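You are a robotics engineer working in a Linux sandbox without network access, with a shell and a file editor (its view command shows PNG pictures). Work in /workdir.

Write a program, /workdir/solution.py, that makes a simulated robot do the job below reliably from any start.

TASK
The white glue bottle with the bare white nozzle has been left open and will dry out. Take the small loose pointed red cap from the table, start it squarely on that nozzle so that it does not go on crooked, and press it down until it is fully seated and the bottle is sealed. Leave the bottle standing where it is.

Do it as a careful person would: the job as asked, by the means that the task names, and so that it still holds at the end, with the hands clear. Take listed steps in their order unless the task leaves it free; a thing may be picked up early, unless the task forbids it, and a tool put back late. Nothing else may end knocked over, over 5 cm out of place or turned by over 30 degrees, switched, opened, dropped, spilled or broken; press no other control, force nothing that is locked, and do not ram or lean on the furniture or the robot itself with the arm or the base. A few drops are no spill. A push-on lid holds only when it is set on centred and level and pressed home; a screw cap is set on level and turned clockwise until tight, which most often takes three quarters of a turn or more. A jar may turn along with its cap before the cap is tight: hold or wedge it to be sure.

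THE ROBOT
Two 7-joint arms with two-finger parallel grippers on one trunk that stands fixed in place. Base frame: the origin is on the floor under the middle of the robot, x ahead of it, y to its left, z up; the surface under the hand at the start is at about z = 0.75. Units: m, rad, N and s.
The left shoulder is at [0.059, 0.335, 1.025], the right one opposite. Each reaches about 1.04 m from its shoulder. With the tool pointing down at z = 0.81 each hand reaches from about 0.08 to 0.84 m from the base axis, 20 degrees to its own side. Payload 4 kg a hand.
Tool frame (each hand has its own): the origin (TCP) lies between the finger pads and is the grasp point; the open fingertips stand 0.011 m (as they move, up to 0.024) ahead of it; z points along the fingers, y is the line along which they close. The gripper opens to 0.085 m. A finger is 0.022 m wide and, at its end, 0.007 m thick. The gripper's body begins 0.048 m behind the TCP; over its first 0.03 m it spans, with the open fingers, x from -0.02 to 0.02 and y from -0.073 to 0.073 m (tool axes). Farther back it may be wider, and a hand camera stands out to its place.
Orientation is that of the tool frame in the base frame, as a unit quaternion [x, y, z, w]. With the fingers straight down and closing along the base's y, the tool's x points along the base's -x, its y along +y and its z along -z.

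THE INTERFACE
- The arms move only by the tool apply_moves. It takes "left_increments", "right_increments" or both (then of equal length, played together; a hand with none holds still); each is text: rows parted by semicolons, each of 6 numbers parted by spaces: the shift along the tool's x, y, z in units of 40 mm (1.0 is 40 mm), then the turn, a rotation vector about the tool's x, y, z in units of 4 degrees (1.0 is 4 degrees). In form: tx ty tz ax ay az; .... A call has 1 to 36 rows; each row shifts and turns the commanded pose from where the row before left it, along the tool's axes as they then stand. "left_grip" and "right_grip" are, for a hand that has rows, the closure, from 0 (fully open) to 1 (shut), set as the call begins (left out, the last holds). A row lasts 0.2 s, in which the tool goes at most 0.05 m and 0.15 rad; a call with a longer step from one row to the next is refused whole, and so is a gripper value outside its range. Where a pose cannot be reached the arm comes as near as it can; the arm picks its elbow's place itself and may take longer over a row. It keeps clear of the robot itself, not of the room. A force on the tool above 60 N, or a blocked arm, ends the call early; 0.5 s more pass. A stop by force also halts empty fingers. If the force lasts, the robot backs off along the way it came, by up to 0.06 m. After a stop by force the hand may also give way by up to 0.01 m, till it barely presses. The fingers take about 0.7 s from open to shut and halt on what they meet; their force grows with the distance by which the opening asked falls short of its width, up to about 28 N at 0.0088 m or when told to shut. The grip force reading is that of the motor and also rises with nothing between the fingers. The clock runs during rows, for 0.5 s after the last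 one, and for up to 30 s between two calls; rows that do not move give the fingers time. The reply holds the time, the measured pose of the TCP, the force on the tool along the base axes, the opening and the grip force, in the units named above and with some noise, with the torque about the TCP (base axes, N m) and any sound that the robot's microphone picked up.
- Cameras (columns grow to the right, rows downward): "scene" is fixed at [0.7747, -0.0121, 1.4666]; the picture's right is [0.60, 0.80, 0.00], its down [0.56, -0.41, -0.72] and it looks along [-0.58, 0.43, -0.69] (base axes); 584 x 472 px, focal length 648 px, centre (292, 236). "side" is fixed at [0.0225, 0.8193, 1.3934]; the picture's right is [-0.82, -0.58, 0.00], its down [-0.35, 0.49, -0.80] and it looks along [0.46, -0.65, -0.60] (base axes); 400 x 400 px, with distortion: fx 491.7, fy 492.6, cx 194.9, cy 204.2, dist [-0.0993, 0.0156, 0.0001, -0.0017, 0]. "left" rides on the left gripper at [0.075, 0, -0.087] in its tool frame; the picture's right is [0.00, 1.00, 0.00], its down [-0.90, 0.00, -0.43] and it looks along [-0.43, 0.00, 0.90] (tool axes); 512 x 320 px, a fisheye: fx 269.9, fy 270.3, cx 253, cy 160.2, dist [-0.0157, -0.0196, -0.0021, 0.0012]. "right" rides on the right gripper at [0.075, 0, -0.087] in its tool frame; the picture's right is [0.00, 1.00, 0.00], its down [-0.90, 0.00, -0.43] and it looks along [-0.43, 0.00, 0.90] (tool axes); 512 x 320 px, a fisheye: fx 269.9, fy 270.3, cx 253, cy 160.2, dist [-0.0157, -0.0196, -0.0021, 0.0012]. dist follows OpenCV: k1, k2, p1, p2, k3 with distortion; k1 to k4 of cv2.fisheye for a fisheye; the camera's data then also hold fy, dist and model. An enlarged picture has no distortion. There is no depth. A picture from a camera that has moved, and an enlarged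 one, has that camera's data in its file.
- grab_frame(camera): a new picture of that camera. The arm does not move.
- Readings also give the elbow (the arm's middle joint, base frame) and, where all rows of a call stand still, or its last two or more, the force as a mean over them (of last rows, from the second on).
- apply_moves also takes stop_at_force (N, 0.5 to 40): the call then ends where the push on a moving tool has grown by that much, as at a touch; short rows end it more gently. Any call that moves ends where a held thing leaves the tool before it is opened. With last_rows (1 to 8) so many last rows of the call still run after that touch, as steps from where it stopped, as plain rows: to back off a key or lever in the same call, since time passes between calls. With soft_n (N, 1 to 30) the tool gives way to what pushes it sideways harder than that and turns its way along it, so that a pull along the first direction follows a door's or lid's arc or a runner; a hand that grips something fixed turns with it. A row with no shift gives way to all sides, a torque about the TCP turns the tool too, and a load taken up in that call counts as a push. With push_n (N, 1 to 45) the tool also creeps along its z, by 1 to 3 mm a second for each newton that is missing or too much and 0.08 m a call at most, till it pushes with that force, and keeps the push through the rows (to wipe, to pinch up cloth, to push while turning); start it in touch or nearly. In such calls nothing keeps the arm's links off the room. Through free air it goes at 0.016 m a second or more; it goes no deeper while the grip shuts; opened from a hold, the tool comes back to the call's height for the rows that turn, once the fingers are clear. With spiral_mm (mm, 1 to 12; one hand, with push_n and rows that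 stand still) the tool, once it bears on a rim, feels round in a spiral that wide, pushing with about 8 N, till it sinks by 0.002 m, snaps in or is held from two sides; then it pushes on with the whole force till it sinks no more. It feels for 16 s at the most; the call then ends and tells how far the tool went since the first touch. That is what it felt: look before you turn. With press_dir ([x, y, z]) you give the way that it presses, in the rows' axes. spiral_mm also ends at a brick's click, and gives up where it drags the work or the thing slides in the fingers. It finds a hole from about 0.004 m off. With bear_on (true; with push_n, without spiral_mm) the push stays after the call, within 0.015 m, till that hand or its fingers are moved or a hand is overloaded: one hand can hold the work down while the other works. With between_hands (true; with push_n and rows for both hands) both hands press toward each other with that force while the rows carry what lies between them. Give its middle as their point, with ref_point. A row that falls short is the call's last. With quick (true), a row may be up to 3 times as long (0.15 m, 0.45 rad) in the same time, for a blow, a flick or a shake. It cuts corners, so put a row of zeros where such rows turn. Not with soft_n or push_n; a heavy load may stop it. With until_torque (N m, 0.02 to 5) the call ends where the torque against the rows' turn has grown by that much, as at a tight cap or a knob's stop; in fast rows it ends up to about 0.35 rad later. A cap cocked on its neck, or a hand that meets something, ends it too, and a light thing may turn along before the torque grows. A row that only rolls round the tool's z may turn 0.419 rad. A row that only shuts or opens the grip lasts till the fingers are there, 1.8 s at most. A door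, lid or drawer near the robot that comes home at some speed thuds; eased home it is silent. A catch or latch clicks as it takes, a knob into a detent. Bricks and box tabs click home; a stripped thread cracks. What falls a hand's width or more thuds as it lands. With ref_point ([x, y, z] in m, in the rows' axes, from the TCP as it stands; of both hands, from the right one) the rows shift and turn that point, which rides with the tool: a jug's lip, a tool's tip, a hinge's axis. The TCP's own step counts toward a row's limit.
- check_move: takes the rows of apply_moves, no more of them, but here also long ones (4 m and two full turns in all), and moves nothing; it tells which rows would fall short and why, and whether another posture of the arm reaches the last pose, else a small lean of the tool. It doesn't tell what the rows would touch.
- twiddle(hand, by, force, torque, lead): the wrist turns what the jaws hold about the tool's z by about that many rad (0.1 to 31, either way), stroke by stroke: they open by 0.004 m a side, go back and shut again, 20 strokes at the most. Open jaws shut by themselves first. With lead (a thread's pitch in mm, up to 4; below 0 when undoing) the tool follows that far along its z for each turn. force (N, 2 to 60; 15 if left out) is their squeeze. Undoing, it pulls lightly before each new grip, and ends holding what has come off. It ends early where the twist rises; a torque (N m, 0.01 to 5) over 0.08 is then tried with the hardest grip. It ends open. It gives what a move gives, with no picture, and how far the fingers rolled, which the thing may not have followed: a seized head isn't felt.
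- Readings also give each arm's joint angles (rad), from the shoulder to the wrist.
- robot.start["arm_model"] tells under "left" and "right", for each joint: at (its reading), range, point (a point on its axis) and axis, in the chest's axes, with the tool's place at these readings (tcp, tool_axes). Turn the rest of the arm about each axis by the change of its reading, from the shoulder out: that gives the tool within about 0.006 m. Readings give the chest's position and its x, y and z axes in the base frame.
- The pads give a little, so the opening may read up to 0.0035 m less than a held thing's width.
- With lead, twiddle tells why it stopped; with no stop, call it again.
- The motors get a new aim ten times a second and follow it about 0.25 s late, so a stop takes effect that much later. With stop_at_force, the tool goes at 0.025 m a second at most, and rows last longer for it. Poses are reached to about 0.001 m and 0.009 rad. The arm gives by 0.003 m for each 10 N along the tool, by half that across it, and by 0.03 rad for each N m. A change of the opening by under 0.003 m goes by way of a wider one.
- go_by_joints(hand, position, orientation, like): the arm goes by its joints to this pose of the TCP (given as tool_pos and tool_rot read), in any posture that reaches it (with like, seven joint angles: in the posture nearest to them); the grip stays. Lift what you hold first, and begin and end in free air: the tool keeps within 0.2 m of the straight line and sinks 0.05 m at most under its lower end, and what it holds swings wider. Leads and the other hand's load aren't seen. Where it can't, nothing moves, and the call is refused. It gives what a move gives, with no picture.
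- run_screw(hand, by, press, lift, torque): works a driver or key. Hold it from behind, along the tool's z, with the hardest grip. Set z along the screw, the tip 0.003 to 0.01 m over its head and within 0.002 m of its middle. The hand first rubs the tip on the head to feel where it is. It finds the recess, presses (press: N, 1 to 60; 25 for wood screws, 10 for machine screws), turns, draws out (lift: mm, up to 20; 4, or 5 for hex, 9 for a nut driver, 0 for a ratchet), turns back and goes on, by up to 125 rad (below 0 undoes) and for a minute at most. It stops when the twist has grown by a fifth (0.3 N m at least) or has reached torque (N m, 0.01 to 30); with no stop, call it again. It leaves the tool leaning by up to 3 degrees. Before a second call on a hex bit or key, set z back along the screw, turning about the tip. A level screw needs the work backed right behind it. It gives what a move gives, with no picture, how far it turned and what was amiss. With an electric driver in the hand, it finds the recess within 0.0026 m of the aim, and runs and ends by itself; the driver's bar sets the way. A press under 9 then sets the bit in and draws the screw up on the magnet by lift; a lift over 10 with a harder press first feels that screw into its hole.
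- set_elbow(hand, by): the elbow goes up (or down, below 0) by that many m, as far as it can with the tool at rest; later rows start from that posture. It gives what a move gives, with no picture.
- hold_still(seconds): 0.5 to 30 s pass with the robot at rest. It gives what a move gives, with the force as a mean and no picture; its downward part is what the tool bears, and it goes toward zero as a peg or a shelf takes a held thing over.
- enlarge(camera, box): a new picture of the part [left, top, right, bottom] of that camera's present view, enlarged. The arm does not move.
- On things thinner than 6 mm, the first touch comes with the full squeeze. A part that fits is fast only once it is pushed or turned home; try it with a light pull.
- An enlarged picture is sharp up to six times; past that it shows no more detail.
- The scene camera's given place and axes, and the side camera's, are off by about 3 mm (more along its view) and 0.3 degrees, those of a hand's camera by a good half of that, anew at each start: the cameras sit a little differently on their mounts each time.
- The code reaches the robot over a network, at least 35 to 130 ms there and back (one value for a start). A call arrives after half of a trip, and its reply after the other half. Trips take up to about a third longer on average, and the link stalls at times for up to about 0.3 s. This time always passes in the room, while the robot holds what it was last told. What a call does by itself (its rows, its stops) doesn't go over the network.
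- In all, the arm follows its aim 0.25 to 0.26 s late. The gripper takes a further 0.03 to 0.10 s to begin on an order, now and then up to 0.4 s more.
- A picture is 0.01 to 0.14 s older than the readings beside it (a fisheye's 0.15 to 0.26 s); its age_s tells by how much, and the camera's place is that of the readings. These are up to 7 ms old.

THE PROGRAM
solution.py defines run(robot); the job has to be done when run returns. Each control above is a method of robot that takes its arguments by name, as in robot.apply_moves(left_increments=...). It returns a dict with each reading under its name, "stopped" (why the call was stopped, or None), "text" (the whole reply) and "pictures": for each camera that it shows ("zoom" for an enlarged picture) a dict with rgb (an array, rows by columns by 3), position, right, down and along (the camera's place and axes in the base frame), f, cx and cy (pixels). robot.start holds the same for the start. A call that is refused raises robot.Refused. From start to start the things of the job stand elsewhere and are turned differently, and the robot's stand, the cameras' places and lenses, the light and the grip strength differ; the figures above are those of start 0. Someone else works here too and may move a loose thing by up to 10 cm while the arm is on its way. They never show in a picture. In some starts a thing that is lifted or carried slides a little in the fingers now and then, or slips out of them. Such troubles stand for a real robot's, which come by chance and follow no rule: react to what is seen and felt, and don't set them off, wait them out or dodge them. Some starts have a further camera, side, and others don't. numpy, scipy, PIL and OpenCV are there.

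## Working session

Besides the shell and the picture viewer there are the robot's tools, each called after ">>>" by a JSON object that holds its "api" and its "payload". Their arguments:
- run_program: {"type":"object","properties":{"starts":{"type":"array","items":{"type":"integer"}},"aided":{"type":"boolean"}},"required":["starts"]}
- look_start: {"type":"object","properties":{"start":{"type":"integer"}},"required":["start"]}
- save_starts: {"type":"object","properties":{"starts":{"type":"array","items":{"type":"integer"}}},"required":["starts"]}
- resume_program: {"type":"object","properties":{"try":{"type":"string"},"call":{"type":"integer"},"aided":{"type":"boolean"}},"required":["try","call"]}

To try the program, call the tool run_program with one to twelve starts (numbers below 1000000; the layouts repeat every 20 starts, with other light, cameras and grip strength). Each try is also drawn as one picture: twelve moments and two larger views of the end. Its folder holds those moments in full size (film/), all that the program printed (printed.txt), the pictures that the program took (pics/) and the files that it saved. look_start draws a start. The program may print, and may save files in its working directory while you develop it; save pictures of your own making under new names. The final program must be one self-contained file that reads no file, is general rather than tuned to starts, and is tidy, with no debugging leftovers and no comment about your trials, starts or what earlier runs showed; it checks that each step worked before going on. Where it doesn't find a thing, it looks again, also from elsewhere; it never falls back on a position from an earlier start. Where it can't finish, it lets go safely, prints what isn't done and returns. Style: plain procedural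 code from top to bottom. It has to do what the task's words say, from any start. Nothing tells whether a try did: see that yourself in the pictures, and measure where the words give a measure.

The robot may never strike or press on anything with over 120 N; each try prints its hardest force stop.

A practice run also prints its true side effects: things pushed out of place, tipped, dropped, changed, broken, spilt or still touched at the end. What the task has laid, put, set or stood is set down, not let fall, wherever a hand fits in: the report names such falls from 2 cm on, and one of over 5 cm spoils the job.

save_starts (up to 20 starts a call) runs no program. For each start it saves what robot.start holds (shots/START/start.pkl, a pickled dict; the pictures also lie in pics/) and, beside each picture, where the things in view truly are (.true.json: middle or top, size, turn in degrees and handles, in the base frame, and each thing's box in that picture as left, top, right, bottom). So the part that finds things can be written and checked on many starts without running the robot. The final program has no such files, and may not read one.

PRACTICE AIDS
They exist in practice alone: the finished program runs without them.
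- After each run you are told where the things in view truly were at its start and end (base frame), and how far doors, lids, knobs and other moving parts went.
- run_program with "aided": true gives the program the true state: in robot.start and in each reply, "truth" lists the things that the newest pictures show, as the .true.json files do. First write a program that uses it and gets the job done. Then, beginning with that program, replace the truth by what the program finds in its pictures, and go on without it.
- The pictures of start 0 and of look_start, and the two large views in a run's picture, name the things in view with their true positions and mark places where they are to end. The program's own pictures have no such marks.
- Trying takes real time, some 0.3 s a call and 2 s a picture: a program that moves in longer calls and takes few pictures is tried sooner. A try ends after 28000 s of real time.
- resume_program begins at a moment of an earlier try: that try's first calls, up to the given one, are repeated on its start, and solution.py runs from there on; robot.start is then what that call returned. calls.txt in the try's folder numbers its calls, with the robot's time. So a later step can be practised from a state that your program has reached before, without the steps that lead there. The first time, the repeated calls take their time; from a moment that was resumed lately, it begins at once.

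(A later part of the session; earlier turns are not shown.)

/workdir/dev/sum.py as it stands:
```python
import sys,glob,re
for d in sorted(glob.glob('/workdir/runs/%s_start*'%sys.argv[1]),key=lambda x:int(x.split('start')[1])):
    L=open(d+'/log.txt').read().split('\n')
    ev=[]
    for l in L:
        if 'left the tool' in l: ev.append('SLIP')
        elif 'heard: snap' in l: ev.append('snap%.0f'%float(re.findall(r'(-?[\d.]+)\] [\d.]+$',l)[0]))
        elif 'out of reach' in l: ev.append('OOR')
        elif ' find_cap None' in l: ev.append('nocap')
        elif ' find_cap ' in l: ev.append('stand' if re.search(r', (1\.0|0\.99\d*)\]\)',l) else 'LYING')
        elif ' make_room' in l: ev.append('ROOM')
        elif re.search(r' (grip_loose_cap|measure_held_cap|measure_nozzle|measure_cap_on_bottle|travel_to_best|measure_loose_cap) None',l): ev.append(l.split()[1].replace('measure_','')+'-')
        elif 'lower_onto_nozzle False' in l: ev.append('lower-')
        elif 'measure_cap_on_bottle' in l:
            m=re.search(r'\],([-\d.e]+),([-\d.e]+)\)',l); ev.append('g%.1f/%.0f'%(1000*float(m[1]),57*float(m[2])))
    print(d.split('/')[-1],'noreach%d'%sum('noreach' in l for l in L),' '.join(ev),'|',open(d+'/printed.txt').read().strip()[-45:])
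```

>>> {"api": "run_program", "payload": {"starts": [14,15,16,17,18,19], "aided": true}}

```text
start 14: the program ran to its end; ended at 157 s after 104 calls; force stops 0; side effects: none; picture: runs/015_start14/film.png
truly, at the start (base frame, m): spare glue bottle middle [0.614, -0.144, 0.814], turned -169.0 degrees; count key middle [0.677, -0.258, 0.804], slid to -0.0 (shut 0.0, open 0.006); clear key middle [0.693, -0.242, 0.803], slid to -0.0 (shut 0.0, open 0.006); batch card middle [0.589, -0.384, 0.75], turned -163.0 degrees; tally counter middle [0.686, -0.255, 0.773], turned 45.0 degrees; rubber stamp middle [0.585, -0.483, 0.789], turned 107.0 degrees; ink pad middle [0.492, -0.513, 0.758], turned 45.0 degrees; paste cap middle [0.768, -0.182, 0.765], turned 67.0 degrees; spare glue cap middle [0.7, 0.007, 0.763], turned 45.0 degrees; paper paste bottle middle [0.821, -0.205, 0.765], turned 67.0 degrees
truly, at the end (base frame, m): spare glue bottle middle [0.614, -0.144, 0.814], turned -169.0 degrees; spare glue cap middle [0.614, -0.144, 0.872], turned 71.0 degrees; clear key middle [0.693, -0.242, 0.803], slid to -0.0 (shut 0.0, open 0.006); count key middle [0.677, -0.258, 0.804], slid to -0.0 (shut 0.0, open 0.006); tally counter middle [0.686, -0.255, 0.773], turned 45.0 degrees; paste cap middle [0.768, -0.182, 0.765], turned 67.0 degrees; paper paste bottle middle [0.821, -0.205, 0.765], turned 67.0 degrees; batch card middle [0.589, -0.384, 0.75], turned -163.0 degrees; tape roll middle [0.93, -0.145, 0.802], turned to -0.0 degrees (shut 0.0, open 360.0); tape dispenser middle [0.917, -0.133, 0.782], turned 137.0 degrees; rubber stamp middle [0.585, -0.483, 0.789], turned 107.0 degrees; ink pad middle [0.492, -0.513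, 0.758], turned 45.0 degrees
truly, parts that move: count key slides from 0 (shut) to 6 (open) mm: -0 at the start, -0 to -0 on the way, -0 at the end; clear key slides from 0 (shut) to 6 (open) mm: -0 at the start, -0 to -0 on the way, -0 at the end; tape roll turns from 0 (shut) to 360 (open) degrees: -0 at the start, -0 to -0 on the way, -0 at the end
The cap is seated and the bottle is sealed.

start 15: the program ran to its end; ended at 144 s after 99 calls; force stops 0; side effects: none; picture: runs/015_start15/film.png
truly, at the start (base frame, m): spare glue bottle middle [0.486, 0.356, 0.814], turned -125.0 degrees; spare glue cap middle [0.39, 0.5, 0.763], turned 90.0 degrees; clear key middle [0.561, 0.319, 0.803], slid to -0.0 (shut 0.0, open 0.006); paste cap middle [0.572, 0.415, 0.765], turned 112.0 degrees; count key middle [0.561, 0.296, 0.804], slid to -0.0 (shut 0.0, open 0.006); batch card middle [0.588, 0.145, 0.75], turned -118.0 degrees; tally counter middle [0.565, 0.305, 0.773], turned 90.0 degrees; rubber stamp middle [0.655, 0.072, 0.789], turned 152.0 degrees; ink pad middle [0.61, -0.015, 0.758], turned 90.0 degrees; tape roll middle [0.66, 0.556, 0.802], turned to -0.0 degrees (shut 0.0, open 360.0); paper paste bottle middle [0.625, 0.436, 0.765], turned 112.0 degrees; tape dispenser middle [0.643, 0.555, 0.782], turned -178.0 degrees; pen cap middle [0.643, 0.598, 0.757], turned 89.0 degrees
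truly, at the end (base frame, m): spare glue bottle middle [0.484, 0.355, 0.814], turned -124.0 degrees; spare glue cap middle [0.484, 0.355, 0.872], turned -38.0 degrees; clear key middle [0.561, 0.319, 0.803], slid to -0.0 (shut 0.0, open 0.006); count key middle [0.561, 0.296, 0.804], slid to -0.0 (shut 0.0, open 0.006); tally counter middle [0.565, 0.305, 0.773], turned 90.0 degrees; paste cap middle [0.572, 0.415, 0.765], turned 112.0 degrees; paper paste bottle middle [0.625, 0.436, 0.765], turned 112.0 degrees; tape roll middle [0.66, 0.556, 0.802], turned to -0.0 degrees (shut 0.0, open 360.0); tape dispenser middle [0.643, 0.555, 0.782], turned -178.0 degrees; batch card middle [0.588, 0.145, 0.75], turned -118.0 degrees; pen cap middle [0.643, 0.598, 0.757], turned 89.0 degrees; rubber stamp middle [0.655, 0.072, 0.789], turned 152.0 degrees; ballpoint pen middle [0.697, 0.603, 0.755], turned 89.0 degrees; banded sleeve middle [0.854, 0.213, 0.787]; banded sleeve middle [0.855, 0.213, 0.789]; bundle's top sleeve middle [0.856, 0.212, 0.79]
truly, parts that move: clear key slides from 0 (shut) to 6 (open) mm: -0 at the start, -0 to -0 on the way, -0 at the end; count key slides from 0 (shut) to 6 (open) mm: -0 at the start, -0 to -0 on the way, -0 at the end; tape roll turns from 0 (shut) to 360 (open) degrees: -0 at the start, -0 to -0 on the way, -0 at the end
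The cap is seated and the bottle is sealed.

start 16: the program ran to its end; ended at 172 s after 109 calls; force stops 0; side effects: none; picture: runs/015_start16/film.png
truly, at the start (base frame, m): spare glue bottle middle [0.569, -0.06, 0.814], turned -51.0 degrees; count key middle [0.712, -0.223, 0.804], slid to -0.0 (shut 0.0, open 0.006); batch card middle [0.624, -0.349, 0.75], turned -163.0 degrees; clear key middle [0.728, -0.207, 0.803], slid to -0.0 (shut 0.0, open 0.006); rubber stamp middle [0.62, -0.448, 0.789], turned 107.0 degrees; tally counter middle [0.721, -0.219, 0.773], turned 45.0 degrees; ink pad middle [0.527, -0.478, 0.758], turned 45.0 degrees
truly, at the end (base frame, m): spare glue bottle middle [0.569, -0.06, 0.814], turned -51.0 degrees; spare glue cap middle [0.569, -0.06, 0.872], turned 36.0 degrees; count key middle [0.712, -0.223, 0.804], slid to -0.0 (shut 0.0, open 0.006); clear key middle [0.728, -0.207, 0.803], slid to -0.0 (shut 0.0, open 0.006); tally counter middle [0.721, -0.219, 0.773], turned 45.0 degrees; paste cap middle [0.803, -0.147, 0.765], turned 67.0 degrees; batch card middle [0.624, -0.349, 0.75], turned -163.0 degrees; paper paste bottle middle [0.856, -0.169, 0.765], turned 67.0 degrees
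truly, parts that move: count key slides from 0 (shut) to 6 (open) mm: -0 at the start, -0 to -0 on the way, -0 at the end; clear key slides from 0 (shut) to 6 (open) mm: -0 at the start, -0 to -0 on the way, -0 at the end; tape roll turns from 0 (shut) to 360 (open) degrees: -0 at the start, -0 to -0 on the way, -0 at the end
The cap is seated and the bottle is sealed.

start 17: the program ran to its end; ended at 151 s after 99 calls; force stops 0; side effects: none; picture: runs/015_start17/film.png
truly, at the start (base frame, m): spare glue bottle middle [0.331, 0.292, 0.814], turned -173.0 degrees; spare glue cap middle [0.39, 0.55, 0.763], turned 90.0 degrees; clear key middle [0.561, 0.369, 0.803], slid to -0.0 (shut 0.0, open 0.006); count key middle [0.561, 0.346, 0.804], slid to -0.0 (shut 0.0, open 0.006); ink pad middle [0.61, 0.035, 0.758], turned 90.0 degrees; paste cap middle [0.572, 0.465, 0.765], turned 112.0 degrees; tally counter middle [0.565, 0.355, 0.773], turned 90.0 degrees; rubber stamp middle [0.655, 0.122, 0.789], turned 152.0 degrees; batch card middle [0.588, 0.195, 0.75], turned -118.0 degrees; paper paste bottle middle [0.625, 0.486, 0.765], turned 112.0 degrees; tape roll middle [0.66, 0.606, 0.802], turned to -0.0 degrees (shut 0.0, open 360.0); tape dispenser middle [0.642, 0.605, 0.782], turned -178.0 degrees
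truly, at the end (base frame, m): spare glue bottle middle [0.329, 0.293, 0.814], turned -171.0 degrees; spare glue cap middle [0.329, 0.293, 0.872], turned 102.0 degrees; count key middle [0.561, 0.346, 0.804], slid to -0.0 (shut 0.0, open 0.006); clear key middle [0.561, 0.369, 0.803], slid to -0.0 (shut 0.0, open 0.006); tally counter middle [0.565, 0.355, 0.773], turned 90.0 degrees; batch card middle [0.588, 0.195, 0.75], turned -118.0 degrees; paste cap middle [0.572, 0.465, 0.765], turned 112.0 degrees; rubber stamp middle [0.655, 0.122, 0.789], turned 152.0 degrees; paper paste bottle middle [0.625, 0.486, 0.765], turned 112.0 degrees
truly, parts that move: clear key slides from 0 (shut) to 6 (open) mm: -0 at the start, -0 to -0 on the way, -0 at the end; count key slides from 0 (shut) to 6 (open) mm: -0 at the start, -0 to -0 on the way, -0 at the end; tape roll turns from 0 (shut) to 360 (open) degrees: -0 at the start, -0 to -0 on the way, -0 at the end
The cap is seated and the bottle is sealed.

start 18: the program ran to its end; ended at 201 s after 137 calls; force stops 0; side effects: none; picture: runs/015_start18/film.png
truly, at the start (base frame, m): spare glue bottle middle [0.518, -0.074, 0.814], turned -89.0 degrees; count key middle [0.677, -0.188, 0.804], slid to -0.0 (shut 0.0, open 0.006); clear key middle [0.693, -0.171, 0.803], slid to -0.0 (shut 0.0, open 0.006); batch card middle [0.589, -0.313, 0.75], turned -163.0 degrees; tally counter middle [0.686, -0.184, 0.773], turned 45.0 degrees; rubber stamp middle [0.585, -0.412, 0.789], turned 107.0 degrees; ink pad middle [0.492, -0.442, 0.758], turned 45.0 degrees; paste cap middle [0.768, -0.112, 0.765], turned 67.0 degrees; paper paste bottle middle [0.821, -0.134, 0.765], turned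 67.0 degrees; spare glue cap middle [0.7, 0.078, 0.763], turned 45.0 degrees
truly, at the end (base frame, m): spare glue bottle middle [0.517, -0.074, 0.814], turned -88.0 degrees; spare glue cap middle [0.517, -0.074, 0.872], turned -160.0 degrees; count key middle [0.677, -0.188, 0.804], slid to -0.0 (shut 0.0, open 0.006); clear key middle [0.693, -0.171, 0.803], slid to -0.0 (shut 0.0, open 0.006); tally counter middle [0.686, -0.184, 0.773], turned 45.0 degrees; paste cap middle [0.768, -0.112, 0.765], turned 67.0 degrees; batch card middle [0.589, -0.313, 0.75], turned -163.0 degrees; ink pad middle [0.492, -0.442, 0.758], turned 45.0 degrees; paper paste bottle middle [0.821, -0.134, 0.765], turned 67.0 degrees; rubber stamp middle [0.585, -0.412, 0.789], turned 107.0 degrees
truly, parts that move: count key slides from 0 (shut) to 6 (open) mm: -0 at the start, -0 to -0 on the way, -0 at the end; clear key slides from 0 (shut) to 6 (open) mm: -0 at the start, -0 to -0 on the way, -0 at the end; tape roll turns from 0 (shut) to 360 (open) degrees: -0 at the start, -0 to -0 on the way, -0 at the end
The cap is seated and the bottle is sealed.

start 19: the program ran to its end; ended at 149 s after 102 calls; force stops 0; side effects: none; picture: runs/015_start19/film.png
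truly, at the start (base frame, m): spare glue bottle middle [0.506, 0.282, 0.814], turned -154.0 degrees; spare glue cap middle [0.44, 0.5, 0.763], turned 90.0 degrees; clear key middle [0.611, 0.319, 0.803], slid to -0.0 (shut 0.0, open 0.006); count key middle [0.611, 0.296, 0.804], slid to -0.0 (shut 0.0, open 0.006); paste cap middle [0.622, 0.414, 0.765], turned 112.0 degrees; batch card middle [0.638, 0.145, 0.75], turned -118.0 degrees; tally counter middle [0.615, 0.305, 0.773], turned 90.0 degrees; tape roll middle [0.71, 0.555, 0.802], turned to -0.0 degrees (shut 0.0, open 360.0); ink pad middle [0.66, -0.015, 0.758], turned 90.0 degrees
truly, at the end (base frame, m): spare glue bottle middle [0.506, 0.281, 0.814], turned -156.0 degrees; spare glue cap middle [0.506, 0.281, 0.872], turned 18.0 degrees; count key middle [0.611, 0.296, 0.804], slid to -0.0 (shut 0.0, open 0.006); clear key middle [0.611, 0.319, 0.803], slid to -0.0 (shut 0.0, open 0.006); tally counter middle [0.615, 0.305, 0.773], turned 90.0 degrees; paste cap middle [0.622, 0.414, 0.765], turned 112.0 degrees; batch card middle [0.638, 0.145, 0.75], turned -118.0 degrees; paper paste bottle middle [0.675, 0.436, 0.765], turned 112.0 degrees; rubber stamp middle [0.705, 0.072, 0.789], turned 152.0 degrees; tape roll middle [0.71, 0.555, 0.802], turned to -0.0 degrees (shut 0.0, open 360.0); tape dispenser middle [0.693, 0.555, 0.782], turned -178.0 degrees; ink pad middle [0.66, -0.015, 0.758], turned 90.0 degrees
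truly, parts that move: clear key slides from 0 (shut) to 6 (open) mm: -0 at the start, -0 to -0 on the way, -0 at the end; count key slides from 0 (shut) to 6 (open) mm: -0 at the start, -0 to -0 on the way, -0 at the end; tape roll turns from 0 (shut) to 360 (open) degrees: -0 at the start, -0 to -0 on the way, -0 at the end
The cap is seated and the bottle is sealed.
```

```bash
cd /workdir; python3 dev/sum.py 015; grep INJECT runs/015*/log.txt
```

```text
015_start14 noreach0 stand LYING g1.7/2 snap10 g0.2/2 | The cap is seated and the bottle is sealed.
015_start15 noreach0 stand LYING g1.7/2 snap14 g0.5/2 | The cap is seated and the bottle is sealed.
015_start16 noreach0 stand LYING g1.5/1 snap8 g0.6/1 | The cap is seated and the bottle is sealed.
015_start17 noreach1 stand LYING g1.6/1 snap10 g0.3/1 | The cap is seated and the bottle is sealed.
015_start18 noreach0 stand LYING SLIP held_cap- held_cap- LYING g1.5/2 snap11 g0.4/2 | The cap is seated and the bottle is sealed.
015_start19 noreach1 stand LYING g2.1/2 snap12 g0.5/1 | The cap is seated and the bottle is sealed.
runs/015_start14/log.txt:INJECT [0.6962, 0.0067, 0.85]  T [0.678, -0.003, 0.756] t97 [0.614, -0.144, 0.814] t0
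runs/015_start15/log.txt:INJECT [0.4198, 0.4524, 0.85]  T [0.404, 0.441, 0.756] t97 [0.486, 0.356, 0.814] t0
runs/015_start16/log.txt:INJECT [0.6845, 0.0148, 0.85]  T [0.689, 0.029, 0.756] t97 [0.569, -0.06, 0.814] t0
runs/015_start17/log.txt:INJECT [0.3844, 0.5256, 0.85]  T [0.404, 0.495, 0.756] t97 [0.331, 0.292, 0.814] t0
runs/015_start18/log.txt:INJECT [0.6593, 0.0476, 0.85]  T [0.664, 0.063, 0.756] t97 [0.518, -0.074, 0.814] t0
runs/015_start19/log.txt:INJECT [0.4374, 0.4932, 0.85]  T [0.448, 0.498, 0.756] t97 [0.506, 0.282, 0.814] t0
```

```bash
cd /workdir; ls; ls dev; wc -l dev/vis.py dev/act.py; cat dev/vis.py
```

```text
dev
log.txt
pics
runs
shots
solution.py
start0
act.py
act_old.py
base.py
build.sh
debug.py
e1.py
e2.py
inject.py
mode.py
shim.py
sum.py
tcoarse.py
vis.py
z.py
  311 dev/vis.py
  610 dev/act.py
  921 total
import cv2
import numpy as np
from scipy.ndimage import map_coordinates, maximum_filter
from scipy.spatial.transform import Rotation as Rot

UP = np.array([0.0, 0.0, 1.0])
TABLE_Z = 0.75

# Shapes in mm. Round parts: (radius, height). Body: (half width, half depth, corner radius, height).
CAP_PROFILE = [(8.1, 0.0), (8.3, 2.2), (7.2, 12.7), (4.85, 22.3), (2.7, 25.0)]
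NOZZLE_PROFILE = [(5.9, 108.5), (4.4, 117.8), (1.8, 128.6)]
COLLAR_PROFILE = [(13.4, 95.5), (13.9, 105.1), (13.2, 108.4)]
BODY_PROFILE = [(26.5, 13, 6, 0), (28.5, 15, 7, 3), (28.5, 15, 7, 76), (26.5, 14, 7, 84), (21, 11.5, 7, 90)]


def unit(v):
    return v / (np.linalg.norm(v, axis=-1, keepdims=True) + 1e-12)


def solid(profile):
    """Surface points (m) of a convex part given by its cross-sections."""
    angle = (np.arange(48) + 0.5) * np.pi / 24
    c, s = np.cos(angle), np.sin(angle)
    rings = []
    for section in profile:
        a, b, r, h = section if len(section) == 4 else (section[0],) * 3 + (section[1],)
        rings.append(np.c_[np.sign(c) * (a - r) + r * c, np.sign(s) * (b - r) + r * s, np.full(48, h)])
    return np.vstack(rings) / 1000


CAP, NOZZLE, COLLAR, BODY = (solid(p) for p in (CAP_PROFILE, NOZZLE_PROFILE, COLLAR_PROFILE, BODY_PROFILE))
BOTTLE = [(NOZZLE, 10), (COLLAR, 16), (BODY, 40)]  # parts, and how many outline points each gets
BOTTLE_HEIGHT = 0.129
BOTTLE_BOXES = [(0.0285, 0.015, 0.09), (0.014, 0.014, 0.109), (0.005, 0.005, BOTTLE_HEIGHT)]
SEAT = 0.1086  # height of the seated cap's mouth over the bottle's foot
SEATED_CAP = CAP + SEAT * UP
GRIP_HEIGHT = SEAT + 0.005  # of the fingertips' lower corners for pressing, clear of the collar

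# The hand, in the tool's frame.
HANDS = ("left", "right")
FINGERTIP = 0.024
FINGER_HALF_WIDTH = 0.011
WRIST = 0.31
HAND = np.array([(x, side * y, z, r) for side in (-1, 1) for x, y, z, r in [  # balls: middle and radius
    (0, 0.026, 0.013, 0.012), (0, 0.032, -0.01, 0.016), (0, 0.042, -0.035, 0.02), (0, 0.045, -0.06, 0.022),
    (0, 0, -0.09, 0.045), (0, 0, -0.14, 0.05), (0, 0, -0.2, 0.05), (0, 0, -0.27, 0.05),
    (0.078, 0, -0.1, 0.028), (0.06, 0.025, -0.17, 0.03), (-0.045, 0, -0.11, 0.028)]])

OPENING = 0.036
HOVER = 0.14
STILL = "0 0 0 0 0 0"
HEADINGS = np.arange(-18, 18) * np.pi / 18
ALL_YAWS = np.arange(12) * np.pi / 12


# ---------------------------------------------------------------- pictures

def project(cam, points):
    """Pixels of points given in the base frame."""
    d = np.asarray(points, float) - cam["position"]
    x, y, z = d @ cam["right"], d @ cam["down"], d @ cam["along"]
    if cam.get("model") == "fisheye":
        k = cam["dist"]
        r = np.hypot(x, y) + 1e-12
        t = np.minimum(np.arctan2(r, z), 1.5)
        scale = t * np.polyval([k[3], k[2], k[1], k[0], 1], t * t) / r
        a, b = x * scale, y * scale
    else:
        a, b = x / np.maximum(z, 1e-3), y / np.maximum(z, 1e-3)
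        if cam.get("dist") is not None:
            k = cam["dist"]
            r2 = np.minimum(a * a + b * b, 1.0)
            scale = np.polyval([k[4], k[1], k[0], 1], r2)
            a, b = (a * scale + 2 * k[2] * a * b + k[3] * (r2 + 2 * a * a),
                    b * scale + 2 * k[3] * a * b + k[2] * (r2 + 2 * b * b))
    return np.stack([cam["cx"] + cam["f"] * a - 0.5, cam["cy"] + cam.get("fy", cam["f"]) * b - 0.5], -1)


def ray(cam, pixels):
    """Unit viewing directions of pixels, in the base frame."""
    xy = (np.reshape(pixels, (-1, 1, 2)) + 0.5 - [cam["cx"], cam["cy"]]) / [cam["f"], cam.get("fy", cam["f"])]
    if cam.get("dist") is not None:
        undistort = cv2.fisheye.undistortPoints if cam.get("model") == "fisheye" else cv2.undistortPoints
        xy = undistort(xy, np.eye(3), np.asarray(cam["dist"], float))
    xy = xy.reshape(-1, 2)
    rays = unit(cam["along"] + xy[:, :1] * cam["right"] + xy[:, 1:] * cam["down"])
    return rays.reshape(np.shape(pixels)[:-1] + (3,))


def at_height(cam, pixels, z):
    d = ray(cam, pixels)
    return cam["position"] + d * ((z - cam["position"][2]) / np.minimum(d[..., 2:], -1e-3))


def in_picture(cam, pixels, margin=2):
    height, width = cam["rgb"].shape[:2]
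    u, v = pixels[..., 0], pixels[..., 1]
    return (u >= margin) & (v >= margin) & (u < width - 1 - margin) & (v < height - 1 - margin)


def sample(image, pixels):
    return map_coordinates(image, [pixels[..., 1], pixels[..., 0]], order=1, mode="nearest")


def redness(rgb):
    r, g, b = np.moveaxis(cv2.GaussianBlur(rgb.astype(np.float32), (0, 0), 0.7), 2, 0)
    rest = np.maximum(g, 0.8 * b)
    return (r - rest) / (r + rest + 12)


def is_red(cam, points):
    """Whether most of these places look red."""
    if "redness" not in cam:
        cam["redness"] = redness(cam["rgb"])
    return bool((sample(cam["redness"], project(cam, points)) > 0.12).mean() > 0.7)


def trace(points, pixels, count):
    """Evenly spaced points along a closed polygon, with their outward normals in the picture."""
    side = np.roll(pixels, -1, 0) - pixels
    length = np.linalg.norm(side, axis=1) + 1e-9
    ends = np.cumsum(length)
    s = (np.arange(count) + 0.5) * ends[-1] / count
    i = np.searchsorted(ends, s)
    part = ((s - ends[i] + length[i]) / length[i])[:, None]
    normals = np.c_[side[i, 1], -side[i, 0]] / length[i, None]
    return points[i] + part * (np.roll(points, -1, 0)[i] - points[i]), normals


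def outlines(cam, place, turn, parts):
    """Outline points (own frame) and normals of convex parts; an earlier part hides the later ones."""
    points, normals, covers = [], [], []
    for shape, count in parts:
        pixels = project(cam, place + turn.apply(shape))
        hull = cv2.convexHull(pixels.astype(np.float32), returnPoints=False)[:, 0]
        edge, normal = trace(shape[hull], pixels[hull], count)
        seen = project(cam, place + turn.apply(edge))
        free = np.ones(count, bool)
        for corners in covers:
            side = np.roll(corners, -1, 0) - corners
            offset = seen[:, None] - corners
            free &= (offset[..., 0] * side[:, 1] - offset[..., 1] * side[:, 0] > 0).any(1)
        covers.append(pixels[hull])
        points.append(edge[free])
        normals.append(normal[free])
    return np.vstack(points), np.vstack(normals)


def cap_edges(cam, pixels, normals, steps):
    """Strength of a red-inside, lighter-outside edge at steps along the normals."""
    if "red" not in cam:
        green = cv2.GaussianBlur(cam["rgb"][..., 1].astype(np.float32), (0, 0), 0.7)
        cam["red"] = 0.5 * np.clip(redness(cam["rgb"]), 0, 0.2) - 0.03 * green ** 0.8
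    line = pixels[:, None] + steps[:, None] * normals[:, None]
    return sample(cam["red"], line - normals[:, None]) - sample(cam["red"], line + normals[:, None])


def any_edges(cam, pixels, normals, steps):
    """Strength of an edge of any kind at steps along the normals."""
    if "soft" not in cam:
        cam["soft"] = cv2.GaussianBlur(np.sqrt(cam["rgb"].astype(np.float32) / 255), (0, 0), 0.8)
    line = pixels[:, None] + steps[:, None] * normals[:, None]
    change = [sample(c, line - normals[:, None]) - sample(c, line + normals[:, None])
              for c in np.moveaxis(cam["soft"], 2, 0)]
    return 6 * np.linalg.norm(change, axis=0)


def fit_pose(views, parts, edges, place, turn, spread, reaches):
    """Pull the outlines of parts onto the edges in the views.

    spread tells how far the pose may stray (m along, then rad about, the base axes); reaches are the
    search widths (m) of the rounds. Returns the pose and the share of the outline that lies on an edge.
    """
    spread = np.asarray(spread, float)
    x = np.zeros(6)

    def pose(x):
        return place + x[:3] * spread[:3], Rot.from_rotvec(x[3:] * spread[3:]) * turn

    def misses(x, found):
        p, r = pose(x)
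        return np.concatenate([((project(cam, p + r.apply(points)) * normals).sum(1) - aim) * size
                               for cam, points, normals, aim, size, _ in found])

    for reach in reaches:
        p, r = pose(x)
        found = []
        for cam in views:
            size = np.linalg.norm(p + r.apply(parts[0][0].mean(0)) - cam["position"]) / cam["f"]
            points, normals = outlines(cam, p, r, parts)
            pixels = project(cam, p + r.apply(points))
            width = max(reach / size, 2.5)
            steps = np.arange(-width, width + 0.1, 0.25)
            strength = edges(cam, pixels, normals, steps)
            best = (strength * (1 - 0.5 * (steps / width) ** 2)).argmax(1)
            weight = np.clip(strength[np.arange(len(best)), best] / 0.12, 0, 1) * in_picture(cam, pixels)
            weight *= (best > 0) & (best < len(steps) - 1)
            found.append((cam, points, normals, (pixels * normals).sum(1) + steps[best], size, weight))
        weight = np.concatenate([f[5] for f in found])
        noise = np.concatenate([np.full(len(f[5]), max(reach / 3, f[4])) for f in found])
        for _ in range(3):
            miss = misses(x, found) / noise
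            slope = np.stack([(misses(x + 1e-3 * e, found) / noise - miss) * 1e3 for e in np.eye(6)], 1)
            trust = 0.3 * weight / (1 + miss ** 2)
            x = x - np.linalg.solve((slope.T * trust) @ slope + np.eye(6), (slope.T * trust) @ miss + x)
    return *pose(x), float((weight * (np.abs(misses(x, found)) < 1.5 * noise)).mean())


def yawed(yaw):
    return Rot.from_rotvec([0, 0, yaw])


def edge_map(cam, shrink):
    """The view made smaller, with its edge directions (as doubled angles; faint edges count nearly in full)."""
    if ("edges", shrink) not in cam:
        height, width = cam["rgb"].shape[:2]
        rgb = cv2.resize(cam["rgb"][:height - height % shrink, :width - width % shrink], None,
                         fx=1 / shrink, fy=1 / shrink, interpolation=cv2.INTER_AREA)
        image = cv2.GaussianBlur(np.sqrt(rgb.astype(np.float32) * 255), (0, 0), 0.7)
        gx, gy = cv2.Sobel(image, -1, 1, 0) / 8, cv2.Sobel(image, -1, 0, 1) / 8
        xx, yy, xy = (gx * gx).mean(2), (gy * gy).mean(2), (gx * gy).mean(2)
        scale = np.sqrt(xx + yy + 1e-3) * (np.sqrt(cv2.GaussianBlur(xx + yy, (0, 0), 2.5)) + 1.0)
        light = cv2.blur(rgb.min(2), (5, 5)).astype(np.float32)
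        cam["edges", shrink] = {
            **cam, **{key: cam[key] / shrink for key in ("f", "fy", "cx", "cy") if key in cam}, "rgb": rgb,
            "cos": cv2.GaussianBlur((xx - yy) / scale, (0, 0), 0.8),
            "sin": cv2.GaussianBlur(2 * xy / scale, (0, 0), 0.8),
            "light": np.clip(light / (0.35 * np.percentile(light, 90) + 1), 0, 1)}
    return cam["edges", shrink]


def match_bottle(views, middle, half, step, yaws, parts=BOTTLE):
    """Best score, foot and turn of a standing bottle within a square, by how well edges follow its outline."""
    line = np.arange(-half, half + step / 2, step)
    shifts = np.stack([*np.meshgrid(line, line), np.zeros((len(line),) * 2)], -1).reshape(-1, 3)
    total = np.zeros((len(yaws), len(line), len(line)))
    for view in views:
        size = np.linalg.norm(middle + 0.08 * UP - view["position"]) / view["f"]
        cam = edge_map(view, int(np.clip(round(0.45 * step / size), 1, 8)))
        inner = project(cam, middle + shifts[:, None] + np.outer([0.06, 0.085, 0.1], UP))
        likely = (sample(cam["light"], inner) * in_picture(cam, inner, 0)).mean(1)
        if likely.max() < 0.6:
            continue
        for k, yaw in enumerate(yaws):
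            points, normals = outlines(cam, middle, yawed(yaw), parts)
            pixels = np.rint(project(cam, middle + yawed(yaw).apply(points) + shifts[:, None])).astype(int)
            seen = in_picture(cam, pixels)
            u, v = pixels[..., 0] * seen, pixels[..., 1] * seen
            nx, ny = normals.T
            match = cam["cos"][v, u] * (nx * nx - ny * ny) + cam["sin"][v, u] * 2 * nx * ny
            score = ((np.minimum(match, 0.8) * seen).mean(1) * likely).reshape(len(line), -1)
            if len(views) > 1:
                score = 0.2 * score + 0.8 * maximum_filter(score, 3)
            total[k] += np.maximum(score - 0.1, 0) ** 1.5
    k, i = divmod(total.argmax(), len(shifts))
    return float(total.max()), middle + shifts[i], yaws[k]


def bottle_candidates(views, table_z):
    """Likely (score, foot, turn) of a standing bottle anywhere near the robot, the best first."""
    rough = [match_bottle(views, np.array([x, y, table_z]), 0.042, 0.006, np.arange(6) * np.pi / 6)
             for x in np.arange(0.22, 0.95, 0.09) for y in np.arange(-0.54, 0.82, 0.09)]
    rough.sort(key=lambda r: -r[0])
    fine = [match_bottle(views, foot, 0.012, 0.003, ALL_YAWS) for _, foot, _ in rough[:15]]
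    found = []
    for entry in sorted(fine, key=lambda r: -r[0]):
        if all(np.linalg.norm(entry[1] - other[1]) > 0.025 for other in found):
            found.append(entry)
    return found


def red_blobs(cam):
    """Red patches of a picture: (pixels, mean lightness around the patch)."""
    count, labels, stats, _ = cv2.connectedComponentsWithStats((redness(cam["rgb"]) > 0.22).astype(np.uint8))
    light = cam["rgb"].min(2).astype(np.float32)
    light /= np.percentile(light, 90)
    blobs = []
    for i in np.flatnonzero(stats[:, cv2.CC_STAT_AREA] >= 8):
        if i == 0:
            continue
        x, y, w, h, area = stats[i]
        pad = int(0.6 * np.sqrt(area)) + 3
        window = np.s_[max(y - pad, 0):y + h + pad, max(x - pad, 0):x + w + pad]
        mask = labels[window] == i
        gap = cv2.distanceTransform((~mask).astype(np.uint8), cv2.DIST_L2, 3)
        ring = light[window][(gap > pad / 2) & (gap <= pad)]
        if len(ring):
            blobs.append((np.argwhere(mask)[:, ::-1] + [window[1].start, window[0].start], float((ring > 0.4).mean())))
    return blobs


def cap_candidates(views, table_z):
    """Middles of red things of the cap's size that lie on the light table, the likeliest first."""
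    sightings = []
    for cam in views:
        for pixels, on_table in red_blobs(cam):
            place = at_height(cam, pixels.mean(0), table_z + 0.01)
            if not (0.1 < place[0] < 1.1 and -0.75 < place[1] < 1.0):
                continue
            size = len(pixels) / cv2.contourArea(cv2.convexHull(
                project(cam, place - 0.01 * UP + CAP).astype(np.float32)))
            if 0.25 < size < 2.0 and on_table > 0.25:
                sightings.append((place, on_table ** 2 * np.exp(-2 * np.log(size) ** 2)))
    found = []
    while sightings:
        seed = max(sightings, key=lambda s: s[1])[0]
        near = [s for s in sightings if np.linalg.norm(s[0] - seed) < 0.025]
        sightings = [s for s in sightings if np.linalg.norm(s[0] - seed) >= 0.025]
        weights = [s[1] for s in near]
        found.append((np.average([s[0] for s in near], 0, weights), sum(weights)))
    return sorted(found, key=lambda f: -f[1])
```

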